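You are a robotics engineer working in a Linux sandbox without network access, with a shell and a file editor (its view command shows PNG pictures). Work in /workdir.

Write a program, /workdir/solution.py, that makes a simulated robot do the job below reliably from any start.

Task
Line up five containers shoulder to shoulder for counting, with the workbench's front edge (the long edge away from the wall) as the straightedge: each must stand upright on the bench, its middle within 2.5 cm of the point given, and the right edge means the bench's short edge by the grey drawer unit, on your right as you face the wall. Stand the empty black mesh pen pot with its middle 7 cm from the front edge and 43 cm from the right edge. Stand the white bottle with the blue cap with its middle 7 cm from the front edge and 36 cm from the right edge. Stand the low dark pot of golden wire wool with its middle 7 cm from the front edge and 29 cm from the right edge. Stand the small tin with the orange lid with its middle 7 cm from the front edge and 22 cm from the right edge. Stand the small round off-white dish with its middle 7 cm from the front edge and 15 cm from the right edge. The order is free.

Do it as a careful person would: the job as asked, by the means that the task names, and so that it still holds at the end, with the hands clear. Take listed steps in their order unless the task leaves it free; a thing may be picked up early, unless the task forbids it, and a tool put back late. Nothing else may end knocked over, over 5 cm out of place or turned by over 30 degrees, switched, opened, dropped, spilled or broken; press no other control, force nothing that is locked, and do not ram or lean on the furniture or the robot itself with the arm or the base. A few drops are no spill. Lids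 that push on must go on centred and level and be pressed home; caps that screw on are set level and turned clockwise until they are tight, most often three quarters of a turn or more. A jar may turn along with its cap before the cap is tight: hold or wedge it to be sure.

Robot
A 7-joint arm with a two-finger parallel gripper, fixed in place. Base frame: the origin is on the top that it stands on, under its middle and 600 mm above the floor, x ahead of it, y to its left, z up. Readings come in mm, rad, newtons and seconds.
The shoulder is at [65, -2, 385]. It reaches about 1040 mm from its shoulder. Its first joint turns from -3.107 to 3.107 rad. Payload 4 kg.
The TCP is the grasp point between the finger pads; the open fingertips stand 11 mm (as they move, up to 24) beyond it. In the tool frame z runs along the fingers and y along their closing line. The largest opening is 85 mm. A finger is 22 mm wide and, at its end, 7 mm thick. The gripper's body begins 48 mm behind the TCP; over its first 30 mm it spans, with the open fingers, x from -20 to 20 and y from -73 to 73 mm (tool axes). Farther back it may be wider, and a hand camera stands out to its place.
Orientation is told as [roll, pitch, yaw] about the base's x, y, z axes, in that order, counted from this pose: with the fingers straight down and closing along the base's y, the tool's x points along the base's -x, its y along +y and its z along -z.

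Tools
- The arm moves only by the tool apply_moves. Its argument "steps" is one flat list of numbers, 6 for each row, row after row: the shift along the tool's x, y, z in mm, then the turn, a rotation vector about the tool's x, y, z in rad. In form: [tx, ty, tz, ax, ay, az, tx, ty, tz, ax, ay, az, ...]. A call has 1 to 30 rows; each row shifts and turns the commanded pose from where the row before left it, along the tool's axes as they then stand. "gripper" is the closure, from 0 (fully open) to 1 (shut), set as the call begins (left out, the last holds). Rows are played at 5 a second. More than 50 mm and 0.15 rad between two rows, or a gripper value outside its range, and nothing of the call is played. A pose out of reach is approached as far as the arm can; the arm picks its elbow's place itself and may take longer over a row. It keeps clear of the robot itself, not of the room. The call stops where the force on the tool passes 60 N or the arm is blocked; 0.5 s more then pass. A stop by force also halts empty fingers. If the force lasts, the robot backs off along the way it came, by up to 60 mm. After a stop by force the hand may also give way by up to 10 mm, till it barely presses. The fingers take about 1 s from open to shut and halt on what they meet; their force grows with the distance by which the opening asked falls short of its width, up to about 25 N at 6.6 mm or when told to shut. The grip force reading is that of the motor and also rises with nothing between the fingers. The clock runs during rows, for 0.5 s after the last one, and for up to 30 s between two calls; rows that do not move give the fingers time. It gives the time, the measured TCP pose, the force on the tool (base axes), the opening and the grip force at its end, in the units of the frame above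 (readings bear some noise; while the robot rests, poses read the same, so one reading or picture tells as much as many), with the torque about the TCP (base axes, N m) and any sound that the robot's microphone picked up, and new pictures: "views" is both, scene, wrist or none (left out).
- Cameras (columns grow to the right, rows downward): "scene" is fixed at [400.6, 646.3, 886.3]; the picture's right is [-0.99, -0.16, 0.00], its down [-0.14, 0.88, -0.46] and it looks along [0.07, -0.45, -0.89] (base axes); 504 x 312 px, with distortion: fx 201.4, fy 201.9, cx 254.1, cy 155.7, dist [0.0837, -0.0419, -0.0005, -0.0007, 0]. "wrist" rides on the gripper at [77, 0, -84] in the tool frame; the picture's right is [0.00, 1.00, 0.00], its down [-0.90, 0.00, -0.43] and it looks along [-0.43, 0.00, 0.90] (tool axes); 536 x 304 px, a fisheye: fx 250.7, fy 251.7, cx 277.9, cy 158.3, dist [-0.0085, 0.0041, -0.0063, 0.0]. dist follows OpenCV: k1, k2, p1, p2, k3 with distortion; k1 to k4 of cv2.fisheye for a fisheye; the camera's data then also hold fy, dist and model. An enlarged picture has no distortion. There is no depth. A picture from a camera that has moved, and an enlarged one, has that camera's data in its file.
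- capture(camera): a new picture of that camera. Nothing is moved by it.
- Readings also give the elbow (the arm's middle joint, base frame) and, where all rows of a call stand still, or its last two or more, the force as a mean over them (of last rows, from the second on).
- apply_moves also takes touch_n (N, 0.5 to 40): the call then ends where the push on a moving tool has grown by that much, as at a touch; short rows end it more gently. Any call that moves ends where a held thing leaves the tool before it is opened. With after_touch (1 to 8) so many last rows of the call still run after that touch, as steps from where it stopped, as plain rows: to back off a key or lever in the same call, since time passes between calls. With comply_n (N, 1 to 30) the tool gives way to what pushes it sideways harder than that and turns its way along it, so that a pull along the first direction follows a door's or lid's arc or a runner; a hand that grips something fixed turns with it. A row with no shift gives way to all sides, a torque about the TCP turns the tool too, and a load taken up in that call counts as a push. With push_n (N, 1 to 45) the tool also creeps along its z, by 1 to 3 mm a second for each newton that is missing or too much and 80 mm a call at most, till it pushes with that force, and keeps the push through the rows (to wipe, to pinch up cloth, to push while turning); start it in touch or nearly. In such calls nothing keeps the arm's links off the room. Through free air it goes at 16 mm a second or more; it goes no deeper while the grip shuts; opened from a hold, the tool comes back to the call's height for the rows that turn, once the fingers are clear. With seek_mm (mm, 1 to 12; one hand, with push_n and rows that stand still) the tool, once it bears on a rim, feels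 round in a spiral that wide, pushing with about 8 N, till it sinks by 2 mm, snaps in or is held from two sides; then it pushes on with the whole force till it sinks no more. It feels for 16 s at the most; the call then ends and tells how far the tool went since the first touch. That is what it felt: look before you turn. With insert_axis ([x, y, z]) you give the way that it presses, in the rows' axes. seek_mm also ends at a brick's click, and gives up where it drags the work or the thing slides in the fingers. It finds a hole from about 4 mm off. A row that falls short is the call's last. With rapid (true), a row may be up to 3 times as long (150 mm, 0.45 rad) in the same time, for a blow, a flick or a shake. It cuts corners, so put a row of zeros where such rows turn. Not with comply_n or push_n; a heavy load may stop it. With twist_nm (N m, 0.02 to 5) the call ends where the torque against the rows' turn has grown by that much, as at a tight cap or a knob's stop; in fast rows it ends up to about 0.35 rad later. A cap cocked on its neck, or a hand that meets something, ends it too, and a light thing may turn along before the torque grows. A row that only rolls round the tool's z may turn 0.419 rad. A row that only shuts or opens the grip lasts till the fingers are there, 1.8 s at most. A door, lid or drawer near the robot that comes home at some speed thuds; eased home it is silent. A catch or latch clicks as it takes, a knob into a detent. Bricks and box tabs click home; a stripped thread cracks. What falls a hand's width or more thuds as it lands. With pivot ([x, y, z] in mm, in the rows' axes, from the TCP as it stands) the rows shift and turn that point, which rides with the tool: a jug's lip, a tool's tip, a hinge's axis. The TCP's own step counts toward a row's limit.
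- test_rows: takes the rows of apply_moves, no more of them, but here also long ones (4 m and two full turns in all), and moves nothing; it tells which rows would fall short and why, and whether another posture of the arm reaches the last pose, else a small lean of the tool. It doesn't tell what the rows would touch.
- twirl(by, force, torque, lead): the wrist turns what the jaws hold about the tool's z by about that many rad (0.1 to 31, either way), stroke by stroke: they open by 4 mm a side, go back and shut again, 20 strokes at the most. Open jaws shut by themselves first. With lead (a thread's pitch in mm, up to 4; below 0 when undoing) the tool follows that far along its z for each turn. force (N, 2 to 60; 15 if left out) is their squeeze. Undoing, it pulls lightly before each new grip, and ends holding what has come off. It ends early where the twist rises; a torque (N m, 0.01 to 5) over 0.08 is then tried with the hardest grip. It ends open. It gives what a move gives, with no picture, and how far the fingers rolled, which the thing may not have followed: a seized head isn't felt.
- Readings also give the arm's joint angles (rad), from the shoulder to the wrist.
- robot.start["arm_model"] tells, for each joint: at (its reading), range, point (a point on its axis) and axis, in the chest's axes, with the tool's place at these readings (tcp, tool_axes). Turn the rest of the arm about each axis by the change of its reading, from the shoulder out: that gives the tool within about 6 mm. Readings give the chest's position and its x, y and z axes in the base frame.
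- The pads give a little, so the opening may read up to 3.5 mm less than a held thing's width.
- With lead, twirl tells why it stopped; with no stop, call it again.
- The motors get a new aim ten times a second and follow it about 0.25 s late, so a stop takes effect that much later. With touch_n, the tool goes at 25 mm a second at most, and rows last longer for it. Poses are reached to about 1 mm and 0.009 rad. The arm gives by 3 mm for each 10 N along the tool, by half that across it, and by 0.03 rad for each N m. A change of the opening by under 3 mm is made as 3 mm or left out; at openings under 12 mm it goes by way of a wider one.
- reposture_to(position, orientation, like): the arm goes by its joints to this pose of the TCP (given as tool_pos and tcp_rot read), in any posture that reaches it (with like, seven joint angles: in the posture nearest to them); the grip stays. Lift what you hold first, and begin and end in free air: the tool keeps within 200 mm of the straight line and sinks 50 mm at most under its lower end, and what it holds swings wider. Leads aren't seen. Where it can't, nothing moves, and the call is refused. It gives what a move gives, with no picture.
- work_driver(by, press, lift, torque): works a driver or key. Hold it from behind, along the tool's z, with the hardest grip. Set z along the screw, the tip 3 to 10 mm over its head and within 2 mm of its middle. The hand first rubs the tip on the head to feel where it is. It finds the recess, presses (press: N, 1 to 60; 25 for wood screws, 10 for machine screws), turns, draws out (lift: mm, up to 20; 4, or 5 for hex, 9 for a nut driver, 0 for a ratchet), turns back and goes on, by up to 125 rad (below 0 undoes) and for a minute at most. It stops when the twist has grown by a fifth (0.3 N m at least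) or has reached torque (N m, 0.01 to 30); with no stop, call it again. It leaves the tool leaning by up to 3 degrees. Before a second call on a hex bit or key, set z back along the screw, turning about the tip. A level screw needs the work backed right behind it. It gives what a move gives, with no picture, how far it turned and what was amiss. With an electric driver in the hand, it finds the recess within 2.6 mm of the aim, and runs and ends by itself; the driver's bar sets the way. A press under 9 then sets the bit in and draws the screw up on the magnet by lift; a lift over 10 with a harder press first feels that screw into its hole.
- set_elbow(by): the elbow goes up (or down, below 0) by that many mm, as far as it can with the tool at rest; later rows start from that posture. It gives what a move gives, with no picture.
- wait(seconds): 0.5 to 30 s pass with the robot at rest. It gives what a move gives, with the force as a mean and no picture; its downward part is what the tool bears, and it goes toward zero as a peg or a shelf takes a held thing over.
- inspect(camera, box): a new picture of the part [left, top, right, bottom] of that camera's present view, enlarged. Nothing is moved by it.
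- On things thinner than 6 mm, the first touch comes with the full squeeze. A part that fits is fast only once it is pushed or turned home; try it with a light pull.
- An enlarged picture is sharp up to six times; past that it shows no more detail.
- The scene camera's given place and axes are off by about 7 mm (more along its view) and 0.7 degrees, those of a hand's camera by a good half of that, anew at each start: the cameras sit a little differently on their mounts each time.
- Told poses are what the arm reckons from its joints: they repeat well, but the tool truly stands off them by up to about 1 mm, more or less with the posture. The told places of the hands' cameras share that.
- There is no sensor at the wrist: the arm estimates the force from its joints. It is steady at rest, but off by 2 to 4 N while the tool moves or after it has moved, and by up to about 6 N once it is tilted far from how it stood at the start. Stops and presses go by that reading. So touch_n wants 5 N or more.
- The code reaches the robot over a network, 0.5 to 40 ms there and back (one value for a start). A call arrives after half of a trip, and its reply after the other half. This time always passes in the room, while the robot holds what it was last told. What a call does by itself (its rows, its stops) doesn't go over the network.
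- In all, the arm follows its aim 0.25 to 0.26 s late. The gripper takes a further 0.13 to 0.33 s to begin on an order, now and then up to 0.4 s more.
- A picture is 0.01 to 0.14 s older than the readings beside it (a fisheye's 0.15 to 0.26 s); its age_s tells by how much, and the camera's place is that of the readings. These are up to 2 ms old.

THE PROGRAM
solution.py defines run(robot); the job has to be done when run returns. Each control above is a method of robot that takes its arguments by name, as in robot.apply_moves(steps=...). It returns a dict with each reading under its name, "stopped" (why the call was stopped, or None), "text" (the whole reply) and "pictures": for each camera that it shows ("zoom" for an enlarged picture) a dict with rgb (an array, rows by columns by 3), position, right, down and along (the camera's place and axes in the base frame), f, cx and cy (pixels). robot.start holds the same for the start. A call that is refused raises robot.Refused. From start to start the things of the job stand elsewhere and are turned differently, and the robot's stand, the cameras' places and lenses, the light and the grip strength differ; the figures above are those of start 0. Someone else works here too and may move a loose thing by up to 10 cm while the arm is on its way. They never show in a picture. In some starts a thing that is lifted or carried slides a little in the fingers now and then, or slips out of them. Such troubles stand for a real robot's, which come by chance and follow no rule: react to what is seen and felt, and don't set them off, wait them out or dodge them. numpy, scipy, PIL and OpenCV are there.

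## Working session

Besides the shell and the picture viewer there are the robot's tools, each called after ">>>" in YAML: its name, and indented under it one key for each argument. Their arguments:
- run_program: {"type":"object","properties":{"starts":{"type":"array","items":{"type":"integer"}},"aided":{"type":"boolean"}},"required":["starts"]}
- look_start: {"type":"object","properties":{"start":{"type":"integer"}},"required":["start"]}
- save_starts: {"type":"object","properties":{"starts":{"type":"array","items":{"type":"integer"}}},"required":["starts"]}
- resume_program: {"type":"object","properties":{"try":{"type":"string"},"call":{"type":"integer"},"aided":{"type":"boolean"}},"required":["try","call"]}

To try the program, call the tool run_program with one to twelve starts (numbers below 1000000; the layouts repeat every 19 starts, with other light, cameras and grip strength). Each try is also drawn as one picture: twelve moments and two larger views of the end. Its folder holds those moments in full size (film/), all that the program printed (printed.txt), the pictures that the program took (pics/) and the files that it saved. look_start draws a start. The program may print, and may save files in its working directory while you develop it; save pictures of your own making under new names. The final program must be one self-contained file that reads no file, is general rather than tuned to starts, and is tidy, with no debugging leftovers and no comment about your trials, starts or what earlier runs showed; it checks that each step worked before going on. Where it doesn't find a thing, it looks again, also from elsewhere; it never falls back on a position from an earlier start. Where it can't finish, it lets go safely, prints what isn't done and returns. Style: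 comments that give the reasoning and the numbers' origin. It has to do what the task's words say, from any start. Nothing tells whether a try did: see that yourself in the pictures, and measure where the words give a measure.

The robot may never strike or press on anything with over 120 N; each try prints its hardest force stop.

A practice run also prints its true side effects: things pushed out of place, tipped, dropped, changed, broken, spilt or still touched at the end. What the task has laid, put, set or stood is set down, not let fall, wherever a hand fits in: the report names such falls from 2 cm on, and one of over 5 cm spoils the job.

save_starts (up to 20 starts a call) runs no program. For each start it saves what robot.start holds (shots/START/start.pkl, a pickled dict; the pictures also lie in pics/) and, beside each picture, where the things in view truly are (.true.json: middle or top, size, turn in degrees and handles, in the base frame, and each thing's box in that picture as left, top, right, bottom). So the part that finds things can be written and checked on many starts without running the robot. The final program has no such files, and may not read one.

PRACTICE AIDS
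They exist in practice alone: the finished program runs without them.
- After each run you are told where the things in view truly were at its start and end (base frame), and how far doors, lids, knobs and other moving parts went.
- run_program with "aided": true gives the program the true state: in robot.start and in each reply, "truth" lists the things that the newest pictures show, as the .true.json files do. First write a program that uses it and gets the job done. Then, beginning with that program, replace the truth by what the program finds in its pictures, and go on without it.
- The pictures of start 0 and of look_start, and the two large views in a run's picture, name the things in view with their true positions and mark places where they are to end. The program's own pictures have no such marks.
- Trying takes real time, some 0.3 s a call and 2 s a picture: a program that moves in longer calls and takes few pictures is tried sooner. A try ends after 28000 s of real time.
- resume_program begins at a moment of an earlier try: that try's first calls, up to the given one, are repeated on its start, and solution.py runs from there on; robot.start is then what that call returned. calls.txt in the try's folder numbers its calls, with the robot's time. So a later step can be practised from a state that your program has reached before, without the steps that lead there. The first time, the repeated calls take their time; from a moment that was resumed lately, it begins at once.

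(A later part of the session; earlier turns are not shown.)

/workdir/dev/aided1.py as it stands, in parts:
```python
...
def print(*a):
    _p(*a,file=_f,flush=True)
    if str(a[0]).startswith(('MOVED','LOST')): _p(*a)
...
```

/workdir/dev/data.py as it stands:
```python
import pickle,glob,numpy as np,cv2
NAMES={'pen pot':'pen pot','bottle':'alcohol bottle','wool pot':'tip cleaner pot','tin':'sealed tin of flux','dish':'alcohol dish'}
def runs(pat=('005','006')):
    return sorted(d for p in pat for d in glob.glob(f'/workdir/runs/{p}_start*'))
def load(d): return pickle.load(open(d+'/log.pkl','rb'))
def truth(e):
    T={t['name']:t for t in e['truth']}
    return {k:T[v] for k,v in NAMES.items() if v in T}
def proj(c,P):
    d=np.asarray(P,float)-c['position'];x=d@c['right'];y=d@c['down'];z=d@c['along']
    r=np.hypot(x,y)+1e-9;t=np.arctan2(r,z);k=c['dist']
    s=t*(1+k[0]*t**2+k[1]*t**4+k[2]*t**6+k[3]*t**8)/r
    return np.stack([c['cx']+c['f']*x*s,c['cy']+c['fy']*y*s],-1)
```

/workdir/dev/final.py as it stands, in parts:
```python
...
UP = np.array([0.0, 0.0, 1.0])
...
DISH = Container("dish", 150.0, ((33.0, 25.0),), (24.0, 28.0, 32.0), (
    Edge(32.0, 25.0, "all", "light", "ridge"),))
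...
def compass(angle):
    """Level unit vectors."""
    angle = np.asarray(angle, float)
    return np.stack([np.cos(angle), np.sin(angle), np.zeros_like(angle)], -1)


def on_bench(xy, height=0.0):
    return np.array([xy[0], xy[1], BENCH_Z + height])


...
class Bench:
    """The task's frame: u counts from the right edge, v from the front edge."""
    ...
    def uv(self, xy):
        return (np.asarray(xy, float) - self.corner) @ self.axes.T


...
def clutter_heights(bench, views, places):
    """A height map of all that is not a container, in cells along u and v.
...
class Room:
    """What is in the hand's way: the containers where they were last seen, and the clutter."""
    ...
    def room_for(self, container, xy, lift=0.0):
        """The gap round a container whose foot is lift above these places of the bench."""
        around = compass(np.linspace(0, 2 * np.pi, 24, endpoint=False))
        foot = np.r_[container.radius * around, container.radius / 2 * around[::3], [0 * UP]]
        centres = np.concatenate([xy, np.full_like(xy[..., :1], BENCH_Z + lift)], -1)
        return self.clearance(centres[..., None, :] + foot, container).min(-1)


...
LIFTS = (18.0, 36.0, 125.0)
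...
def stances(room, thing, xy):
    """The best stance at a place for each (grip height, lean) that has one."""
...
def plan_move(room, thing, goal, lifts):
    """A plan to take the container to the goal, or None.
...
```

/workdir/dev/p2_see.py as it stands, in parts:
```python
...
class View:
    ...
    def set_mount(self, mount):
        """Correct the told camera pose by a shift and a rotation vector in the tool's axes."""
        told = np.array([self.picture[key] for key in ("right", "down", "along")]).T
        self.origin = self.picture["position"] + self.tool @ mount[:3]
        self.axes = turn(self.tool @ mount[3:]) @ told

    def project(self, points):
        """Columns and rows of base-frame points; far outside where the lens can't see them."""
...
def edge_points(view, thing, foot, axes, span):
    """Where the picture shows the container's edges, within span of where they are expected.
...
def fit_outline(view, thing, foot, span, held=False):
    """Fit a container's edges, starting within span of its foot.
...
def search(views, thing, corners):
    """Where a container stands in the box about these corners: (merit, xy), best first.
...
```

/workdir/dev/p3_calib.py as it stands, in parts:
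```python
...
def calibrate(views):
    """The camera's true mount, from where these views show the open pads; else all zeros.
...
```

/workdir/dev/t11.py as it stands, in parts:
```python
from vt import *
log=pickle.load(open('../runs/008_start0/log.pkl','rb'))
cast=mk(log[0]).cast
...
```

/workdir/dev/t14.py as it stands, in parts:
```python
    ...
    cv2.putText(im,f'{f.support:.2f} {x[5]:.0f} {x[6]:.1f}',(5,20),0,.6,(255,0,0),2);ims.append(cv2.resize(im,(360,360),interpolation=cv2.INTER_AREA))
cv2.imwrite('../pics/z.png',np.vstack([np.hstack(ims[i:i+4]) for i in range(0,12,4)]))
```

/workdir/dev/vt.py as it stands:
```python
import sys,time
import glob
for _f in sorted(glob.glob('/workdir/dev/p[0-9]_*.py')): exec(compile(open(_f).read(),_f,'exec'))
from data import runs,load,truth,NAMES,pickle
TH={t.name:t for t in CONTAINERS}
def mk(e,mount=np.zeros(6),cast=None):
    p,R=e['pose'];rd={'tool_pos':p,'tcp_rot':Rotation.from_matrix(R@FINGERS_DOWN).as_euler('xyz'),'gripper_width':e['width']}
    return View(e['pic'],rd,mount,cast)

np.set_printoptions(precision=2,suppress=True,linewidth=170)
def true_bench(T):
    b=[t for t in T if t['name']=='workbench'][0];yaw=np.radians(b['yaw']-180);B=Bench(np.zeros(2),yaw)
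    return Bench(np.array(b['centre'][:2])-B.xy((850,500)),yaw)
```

View /workdir/pics/z.png

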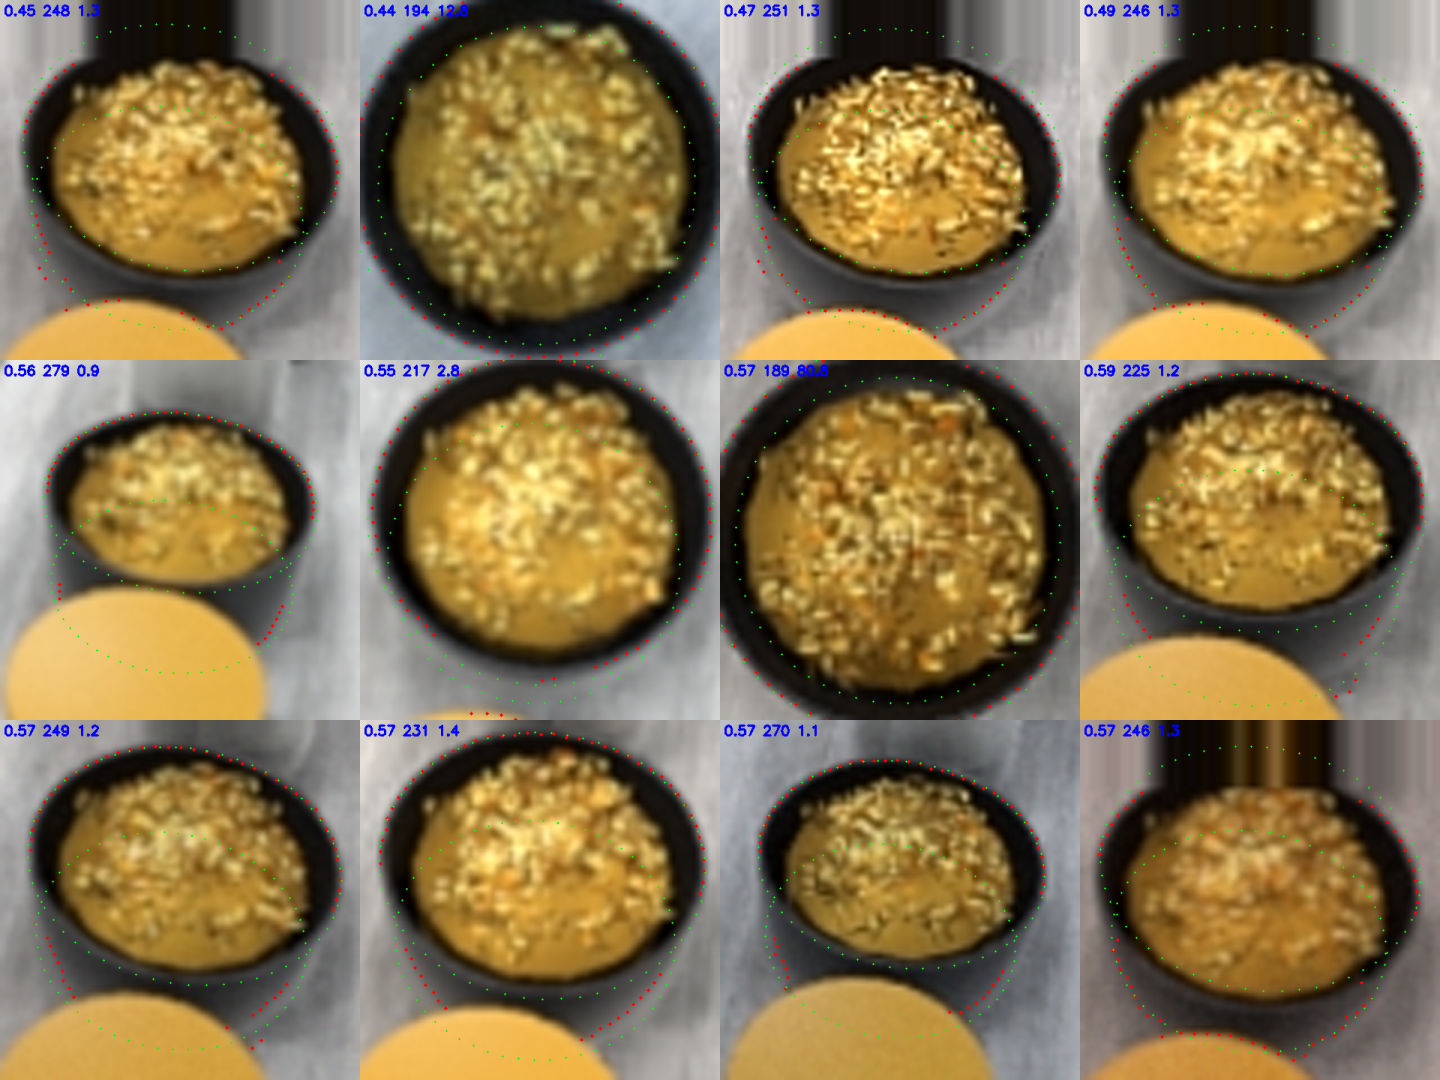

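```bash
cd /workdir/dev; cat > t15.py <<'E'
from vt import *
import collections
res=collections.defaultdict(list)
for d in runs(('005','006','007','008')):
    log=load(d)
    sv=[e for e in log if e['tag'].startswith(('survey','find_bench'))][:7]
    cast=mk(sv[0]).cast
    vs=[mk(e,cast=cast) for e in sv]
    mount=calibrate(vs)
    for v in vs: v.set_mount(mount)
    T={}
    for e in sv: T.update(truth(e))
    B=true_bench(sum([e['truth'] for e in sv],[]))
    for n,t in T.items():
        xy=np.array(t['centre'][:2],float)
        for m,p in search(vs,TH[n],B.xy([(0, 0), (950, 0), (0, 850), (950, 850)])):
            res[n,np.linalg.norm(p-xy)<15].append(round(float(m),2))
        for v in vs:
            for m,p in search([v],TH[n],B.xy([(0, 0), (950, 0), (0, 850), (950, 850)])):
                if np.linalg.norm(p-xy)>22 and np.linalg.norm(on_bench(p)-v.origin)<520: res[n,'single false'].append(round(float(m),2))
for k,r in res.items(): print(k,len(r),sorted(r)[:8] if k[1]==True else sorted(r)[-8:])
E
time python t15.py
```

```text
('pen pot', np.True_) 21 [0.61, 0.67, 0.75, 0.77, 0.78, 0.79, 0.79, 0.83]
('pen pot', np.False_) 41 [0.16, 0.16, 0.17, 0.17, 0.18, 0.21, 0.21, 0.22]
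('pen pot', 'single false') 73 [0.11, 0.12, 0.12, 0.12, 0.12, 0.13, 0.14, 0.15]
('bottle', np.True_) 21 [0.86, 0.93, 0.97, 0.97, 0.99, 1.0, 1.0, 1.0]
('bottle', np.False_) 42 [0.14, 0.16, 0.16, 0.17, 0.17, 0.2, 0.22, 0.23]
('bottle', 'single false') 103 [0.18, 0.19, 0.2, 0.2, 0.21, 0.27, 0.29, 0.31]
('wool pot', np.True_) 21 [0.78, 0.8, 0.83, 0.84, 0.87, 0.87, 0.88, 0.91]
('wool pot', np.False_) 39 [0.26, 0.26, 0.26, 0.28, 0.28, 0.33, 0.33, 0.37]
('tin', np.True_) 21 [0.87, 0.9, 0.93, 0.95, 0.96, 0.98, 0.98, 0.98]
('dish', np.True_) 21 [0.66, 0.72, 0.76, 0.77, 0.79, 0.81, 0.82, 0.83]
('dish', np.False_) 42 [0.35, 0.35, 0.35, 0.37, 0.38, 0.4, 0.41, 0.43]
('tin', np.False_) 24 [0.36, 0.37, 0.39, 0.4, 0.4, 0.44, 0.47, 0.47]
('dish', 'single false') 59 [0.32, 0.32, 0.33, 0.33, 0.34, 0.36, 0.38, 0.38]
('tin', 'single false') 15 [0.08, 0.12, 0.12, 0.12, 0.19, 0.23, 0.24, 0.36]
('wool pot', 'single false') 14 [0.22, 0.22, 0.24, 0.24, 0.26, 0.26, 0.27, 0.28]
real	2m38.328s
user	2m35.450s
sys	0m4.493s
```

```bash
cd /workdir/dev; cat >> p2_see.py <<'E'
def fit_held(view, thing, foot):
    """Fit a held container, which may have slid by some mm from this place of its foot.

    As its distance is free, one wide search could settle on an inner circle. So narrow searches
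    start from several places, and a slide is believed only if it fits clearly better.
    """
    ahead = np.cross(UP, view.tool[:, 1])
    fits = [fit_outline(view, thing, foot + along * ahead - down * UP, 3.0, held=True)
            for along in (0, -5, 5) for down in (0, 6, 12)]
    return max(fits, key=lambda fit: fit.support - 0.01 * np.linalg.norm(fit.foot - foot))


E
cat > t16.py <<'E'
from vt import *
import collections
rng=np.random.default_rng(0)
res=collections.defaultdict(list)
for d in runs(('005','006','008')):
    log=load(d)
    sv=[e for e in log if e['tag'].startswith('survey')][:7]
    cast=mk(sv[0]).cast
    mount=calibrate([mk(e,cast=cast) for e in sv if e['width']>83])
    for i,e in enumerate(log):
        if e['tag'] not in ('lifted','carried','measure_held'): continue
        v=mk(e,mount,cast)
        c=[(np.linalg.norm(np.array(t['centre'][:2])-v.tcp[:2]),n,t) for n,t in truth(e).items()];_,n,t=min(c,key=lambda x:x[0])
        if _>20 or e['width']<20: continue
        foot=np.array([*t['centre'][:2],t['foot_top_z'][0]],float);th=TH[n]
        ahead=np.cross(UP,v.tool[:,1])
        for k in range(2):
            sl=np.zeros(3) if k==0 else rng.uniform(-5,5)*ahead+rng.uniform(0,10)*UP
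            t0=time.time();f=fit_held(v,th,foot+sl);dt=time.time()-t0
            res[n,k].append((np.linalg.norm(f.foot-foot),f.support,(f.foot-foot)[2],d[-11:],i,t['tilt'],np.degrees(f.tip),dt))
for k,r in sorted(res.items()):
    print(k,len(r),'err',np.percentile([x[0] for x in r],[50,90,100]).round(1),'dz',np.percentile([x[2] for x in r],[0,50,100]).round(1),'sup',np.percentile([x[1] for x in r],[0,10,50]).round(2),np.mean([x[-1] for x in r]).round(2))
    for x in r:
        if x[0]>4.5 or x[1]<0.5: print('     ',[round(float(y),2) if not isinstance(y,str) else y for y in x])
E
time python t16.py
```

```text
('bottle', 0) 30 err [ 2.3  4.8 12.7] dz [-0.9  0.7  2.3] sup [1. 1. 1.] 0.1
      [4.63, 1.0, 1.77, '/005_start0', 11.0, 0.0, -1.42, 0.11]
      [6.34, 1.0, 1.68, '/005_start4', 10.0, 0.0, 2.43, 0.12]
      [4.63, 1.0, 0.73, '/005_start4', 11.0, 0.0, 2.49, 0.12]
      [10.92, 1.0, -0.87, '006_start18', 10.0, 0.0, 5.91, 0.11]
      [12.71, 1.0, -0.58, '006_start18', 11.0, 1.0, 6.86, 0.12]
('bottle', 1) 30 err [ 2.3  6.6 12.6] dz [-0.9  0.7  2.3] sup [1. 1. 1.] 0.1
      [4.79, 1.0, 1.79, '/005_start0', 11.0, 0.0, -1.51, 0.11]
      [6.34, 1.0, 1.68, '/005_start4', 10.0, 0.0, 2.43, 0.08]
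      [4.64, 1.0, 0.73, '/005_start4', 11.0, 0.0, 2.49, 0.11]
      [9.05, 1.0, 0.39, '006_start13', 10.0, 0.0, -4.06, 0.1]
      [10.91, 1.0, -0.91, '006_start18', 10.0, 0.0, 5.89, 0.12]
      [12.65, 1.0, -0.66, '006_start18', 11.0, 1.0, 6.79, 0.09]
('dish', 0) 36 err [1.4 2.7 4.6] dz [-2.1  0.2  4.6] sup [0.85 0.88 0.96] 0.09
      [4.6, 1.0, 4.59, '/006_start7', 44.0, 0.0, -0.71, 0.11]
('dish', 1) 36 err [1.4 3.5 5.4] dz [-2.4  0.3  5.4] sup [0.86 0.89 0.96] 0.09
      [4.62, 1.0, 4.6, '/006_start7', 44.0, 0.0, -0.71, 0.1]
      [5.41, 0.94, 5.36, '/006_start7', 45.0, 2.0, -0.7, 0.08]
('pen pot', 0) 33 err [2.1 3.4 3.6] dz [0.1 2.  3.5] sup [0.69 0.75 0.82] 0.19
('pen pot', 1) 33 err [2.5 3.5 3.9] dz [0.1 2.1 3.8] sup [0.69 0.74 0.82] 0.18
('tin', 0) 34 err [1.9 4.6 5.2] dz [-0.6  1.6  5.1] sup [0.71 0.96 1.  ] 0.05
      [4.86, 1.0, 4.73, '/006_start1', 36.0, 1.0, 0.03, 0.03]
      [4.74, 1.0, 4.6, '006_start18', 37.0, 0.0, 0.02, 0.04]
      [4.64, 1.0, 4.63, '/006_start3', 38.0, 0.0, 0.14, 0.04]
      [5.17, 1.0, 5.06, '/006_start6', 37.0, 0.0, 0.0, 0.03]
('tin', 1) 34 err [ 2.5  5.  17.2] dz [-0.6  2.   5.9] sup [0.73 0.96 1.  ] 0.06
      [4.58, 1.0, 4.46, '/006_start1', 35.0, 0.0, -0.0, 0.05]
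      [4.86, 1.0, 4.73, '/006_start1', 36.0, 1.0, 0.03, 0.06]
      [17.16, 0.85, 5.89, '006_start13', 38.0, 0.0, 31.97, 0.1]
      [4.73, 1.0, 4.59, '006_start18', 37.0, 0.0, 0.02, 0.04]
      [5.03, 1.0, 4.99, '006_start18', 38.0, 0.0, 0.02, 0.06]
      [5.42, 1.0, 1.82, '/006_start2', 37.0, 0.0, 6.78, 0.08]
      [4.65, 1.0, 4.64, '/006_start3', 38.0, 0.0, 0.14, 0.04]
      [5.24, 1.0, 5.13, '/006_start6', 37.0, 0.0, 0.0, 0.06]
      [4.84, 1.0, 4.66, '/008_start0', 47.0, 0.0, 0.22, 0.07]
('wool pot', 0) 33 err [1.3 2.7 8.6] dz [-1.2  0.7  8.5] sup [0.8  0.82 0.86] 0.1
      [8.57, 1.0, 8.51, '006_start15', 29.0, 0.0, -0.08, 0.09]
('wool pot', 1) 33 err [ 7.8 11.3 13.2] dz [-1.   7.7 13.1] sup [0.82 0.85 0.91] 0.1
      [13.17, 0.85, 13.11, '/005_start0', 28.0, 0.0, -0.16, 0.11]
      [11.37, 0.91, 11.13, '/006_start1', 26.0, 0.0, -0.12, 0.08]
      [10.24, 0.94, 10.02, '/006_start1', 27.0, 0.0, -0.1, 0.09]
      [10.35, 0.91, 10.34, '006_start10', 28.0, 1.0, -0.22, 0.1]
      [9.31, 0.91, 9.2, '006_start10', 29.0, 0.0, -0.23, 0.11]
      [9.57, 0.94, 9.38, '006_start11', 28.0, 0.0, -0.15, 0.1]
      [9.07, 0.94, 8.9, '006_start11', 29.0, 0.0, -0.15, 0.11]
      [9.53, 0.91, 9.4, '006_start13', 29.0, 0.0, -0.16, 0.1]
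      [8.06, 1.0, 7.92, '006_start15', 28.0, 0.0, 0.11, 0.1]
      [8.1, 1.0, 8.05, '006_start15', 29.0, 0.0, -0.08, 0.11]
      [10.91, 0.88, 10.87, '006_start17', 29.0, 0.0, -0.12, 0.1]
      [7.85, 1.0, 7.66, '006_start18', 28.0, 0.0, -0.02, 0.09]
      [11.82, 0.88, 11.53, '006_start18', 29.0, 0.0, -0.09, 0.08]
      [9.91, 0.88, 9.9, '/006_start2', 28.0, 0.0, -0.18, 0.1]
      [12.27, 0.91, 12.19, '/006_start3', 29.0, 0.0, -0.13, 0.09]
      [8.24, 0.94, 7.97, '/006_start6', 28.0, 0.0, -0.1, 0.11]
      [8.87, 0.91, 8.78, '/006_start6', 29.0, 0.0, -0.13, 0.1]
real	0m44.491s
user	0m41.816s
sys	0m2.804s
```

```bash
cd /workdir/dev; cat > t17.py <<'E'
from vt import *
ims=[]
for d,i,n in (('005_start0',28,'wool pot'),('006_start15',29,'wool pot'),('008_start0',37,'wool pot'),('006_start13',38,'tin'),('006_start7',45,'dish'),('006_start18',11,'bottle')):
    log=load('../runs/'+d);e=log[i]
    sv=[e for e in log if e['tag'].startswith('survey')][:7];cast=mk(sv[0]).cast
    v=mk(e,calibrate([mk(e,cast=cast) for e in sv if e['width']>83]),cast);th=TH[n]
    t=truth(e)[n];foot=np.array([*t['centre'][:2],t['foot_top_z'][0]],float)
    for dz in (0,5,10):
        f=fit_outline(v,th,foot+dz*UP,3.,held=True);print(d,dz,f.foot-foot,round(f.tip,3),round(f.support,2),round(f.visible,2), 'rel',(foot-v.tcp))
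    rays,circ,vis,tot=edge_points(v,th,f.foot,np.eye(3),3.)
    c=np.array(v.project(f.foot+th.height*UP));S=3
    im=cv2.getRectSubPix(e['pic']['rgb'][...,::-1].copy(),(180,180),(float(round(c[0]))+.5,float(round(c[1]))+.5));im=cv2.resize(im,None,fx=S,fy=S,interpolation=cv2.INTER_CUBIC)
    o=np.round(c)-89
    def P(p): return tuple(((np.array(v.project(p))-o+.5)*S).astype(int).tolist())
    for ray in rays: cv2.circle(im,P(v.origin+ray),2,(0,0,255),-1)
    for ed in th.edges:
        for p in foot+ed.height*UP+ed.radius*compass(np.linspace(0,6.28,60)): cv2.circle(im,P(p),1,(0,255,0),-1)
    ims.append(im)
cv2.imwrite('../pics/z.png',np.vstack([np.hstack(ims[i:i+3]) for i in range(0,6,3)]))
E
python t17.py
```

```text
005_start0 0 [0.02 0.69 0.93] 0.0 0.8 0.49 rel [ -0.8  -0.6 -23.8]
005_start0 5 [0.02 0.69 0.93] 0.0 0.8 0.49 rel [ -0.8  -0.6 -23.8]
005_start0 10 [-1.29  0.05 13.11] -0.003 0.85 0.46 rel [ -0.8  -0.6 -23.8]
006_start15 0 [-0.95 -0.5   9.09] -0.002 0.94 0.43 rel [ -0.6   0.1 -22.7]
006_start15 5 [-1.05 -0.47  9.64] -0.002 0.97 0.44 rel [ -0.6   0.1 -22.7]
006_start15 10 [-1.05 -0.47  9.65] -0.002 0.97 0.44 rel [ -0.6   0.1 -22.7]
008_start0 0 [-0.01  1.63 -0.11] -0.001 0.79 0.53 rel [ -0.5  -0.6 -25.4]
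008_start0 5 [-0.02  1.69 -0.03] 0.0 0.82 0.53 rel [ -0.5  -0.6 -25.4]
008_start0 10 [-2.73 -0.23 15.11] -0.001 0.82 0.46 rel [ -0.5  -0.6 -25.4]
006_start13 0 [-0.69  0.48  1.48] 0.0 0.75 0.61 rel [  0.6  -0.7 -28.8]
006_start13 5 [-0.7   0.48  1.48] 0.0 0.75 0.61 rel [  0.6  -0.7 -28.8]
006_start13 10 [ 3.22 -1.68 10.52] 0.115 0.39 0.64 rel [  0.6  -0.7 -28.8]
006_start7 0 [ 0.39 -1.13  1.79] -0.001 0.85 0.56 rel [ -0.2  -0.1 -24.5]
006_start7 5 [-0.33 -0.56  5.45] -0.011 0.94 0.47 rel [ -0.2  -0.1 -24.5]
006_start7 10 [-0.34 -0.57  5.37] -0.012 0.94 0.47 rel [ -0.2  -0.1 -24.5]
006_start18 0 [12.47  2.41 -0.58] 0.12 1.0 1.0 rel [ -0.4   0.6 -61.5]
006_start18 5 [12.49  2.41 -0.58] 0.12 1.0 1.0 rel [ -0.4   0.6 -61.5]
006_start18 10 [12.3   2.38 -0.68] 0.117 1.0 1.0 rel [ -0.4   0.6 -61.5]
```

View /workdir/pics/z.png

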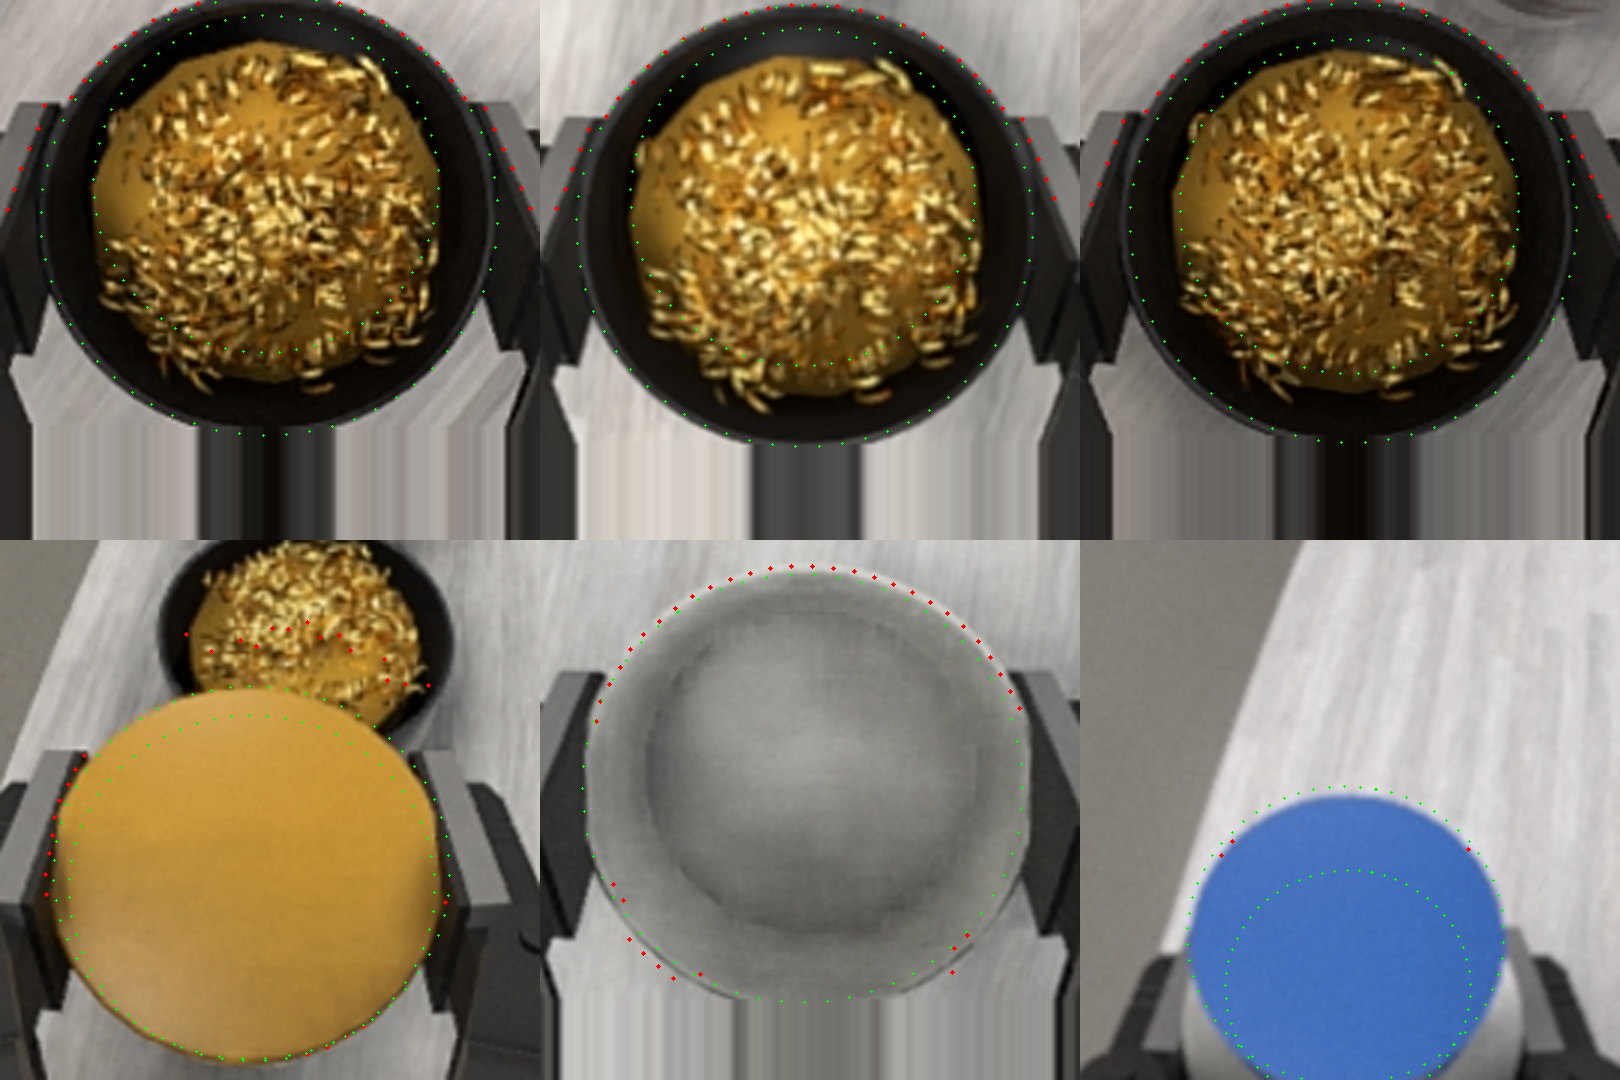

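```bash
cd /workdir/dev; cat > t18.py <<'E'
from vt import *
for d in runs(('005','006')):
    log=load(d);base=None
    for i,e in enumerate(log):
        if e['tag'] not in ('gripped','lifted','carried','touch','lost'): continue
        p,R=e['pose'];n=e['name']
        t=[t for t in e['truth'] if t['name']==n or NAMES.get(n)==t['name']]
        if not t: continue
        t=t[0];foot=np.array([*t['centre'][:2],t['foot_top_z'][0]],float)
        H=np.c_[np.cross(UP,R[:,1]),R[:,1],UP];rel=(foot-p)@H
        if e['tag']=='gripped': base=rel
        elif np.linalg.norm(rel-base)>3 or t['tilt']>2: print(d[-11:],i,e['tag'],n,'slide',(rel-base).round(1),'tilt',t['tilt'],'lean',np.degrees(np.arccos(-R[2,2])).round(),'w',e['width'],'ahead.fingers',(H[:,0]@R[:,2]).round(2))
E
python t18.py
```

```text
/006_start1 11 carried alcohol bottle slide [-326.9  122.6   87.8] tilt 0 lean 50.0 w 0.0 ahead.fingers 0.76
/006_start1 12 lost alcohol bottle slide [-326.4  121.6  -16.5] tilt 0 lean 50.0 w 85.1 ahead.fingers 0.76
006_start11 38 carried sealed tin of flux slide [ 40.1  24.4 -34.6] tilt 0 lean 32.0 w 4.0 ahead.fingers 0.54
006_start11 39 lost sealed tin of flux slide [  41.1   22.2 -172.3] tilt 0 lean 32.0 w 84.7 ahead.fingers 0.54
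006_start11 45 carried alcohol dish slide [ 34.5  35.2 -35. ] tilt 0 lean 30.0 w 17.3 ahead.fingers 0.5
006_start11 46 lost alcohol dish slide [  27.2   41.1 -175.9] tilt 0 lean 30.0 w 85.1 ahead.fingers 0.5
006_start18 46 lifted alcohol dish slide [ -2.8  -2.1 -21. ] tilt 0 lean 30.0 w 0.0 ahead.fingers 0.5
006_start18 47 carried alcohol dish slide [411.7 638.9 -21.2] tilt 0 lean 30.0 w 0.0 ahead.fingers 0.5
006_start18 48 lost alcohol dish slide [ 407.3  643.8 -162.2] tilt 0 lean 30.0 w 85.1 ahead.fingers 0.51
/006_start2 38 carried sealed tin of flux slide [-1.6  0.9 -5.9] tilt 2 lean 30.0 w 52.8 ahead.fingers 0.5
/006_start2 39 touch sealed tin of flux slide [-1.4  0.5 -5.1] tilt 1 lean 30.0 w 52.8 ahead.fingers 0.5
/006_start7 28 lifted tip cleaner pot slide [  0.3   0.1 -25.8] tilt 0 lean 30.0 w 66.3 ahead.fingers 0.5
/006_start7 29 carried tip cleaner pot slide [  0.1   0.4 -26.6] tilt 0 lean 30.0 w 66.3 ahead.fingers 0.5
/006_start7 30 touch tip cleaner pot slide [  0.2   0.5 -26.2] tilt 0 lean 31.0 w 66.3 ahead.fingers 0.51
/006_start7 37 lifted sealed tin of flux slide [ 0.7  0.8 -5.7] tilt 2 lean 30.0 w 53.6 ahead.fingers 0.5
/006_start7 38 carried sealed tin of flux slide [ 70.7  53.5 -32.8] tilt 0 lean 30.0 w 14.3 ahead.fingers 0.5
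/006_start7 39 lost sealed tin of flux slide [  71.9   52.  -171.6] tilt 0 lean 30.0 w 85.2 ahead.fingers 0.5
```

```bash
cd /workdir/dev; cat > t19.py <<'E'
from vt import *
log=load('../runs/008_start0');cast=mk(log[0]).cast;mount=log[10]['mount']
B=Bench(np.array([251.4,622.]),np.radians(0.1));ims=[]
for idx in (range(0,7),range(55,61)):
    vs=[mk(log[i],mount,cast) for i in idx];T={}
    for i in idx: T.update(truth(log[i]))
    places={TH[n]:np.array(t['centre'][:2],float) for n,t in T.items()}
    H=clutter_heights(B,vs,places);room=Room(B,vs,places)
    for n,t in truth(log[53]).items(): places[TH[n]]=np.array(t['centre'][:2],float)
    tk,pt=stances(room,DISH,places[DISH]),stances(room,DISH,B.xy((150,70)))
    print(len(tk),len(pt),len(tk.keys()&pt.keys()),room.room_for(DISH,B.xy((150,70))))
    for L in LIFTS: print(L,plan_move(room,DISH,B.xy((150,70)),[L]) is not None)
    im=cv2.applyColorMap(np.clip(H.T*2+(H.T>0)*30,0,255).astype(np.uint8),cv2.COLORMAP_JET);im=cv2.resize(im,None,fx=4,fy=4,interpolation=cv2.INTER_NEAREST)
    for th,xy in places.items(): cv2.circle(im,tuple((B.uv(xy)*.8).astype(int).tolist()),int(th.radius*.8),(255,255,255),1)
    ims.append(im)
cv2.imwrite('../pics/z.png',np.hstack(ims))
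E
python t19.py
```

```text
19 37 19 -2.5
18.0 False
36.0 False
125.0 False
19 37 19 9.485521982769548
18.0 True
36.0 True
125.0 True
```

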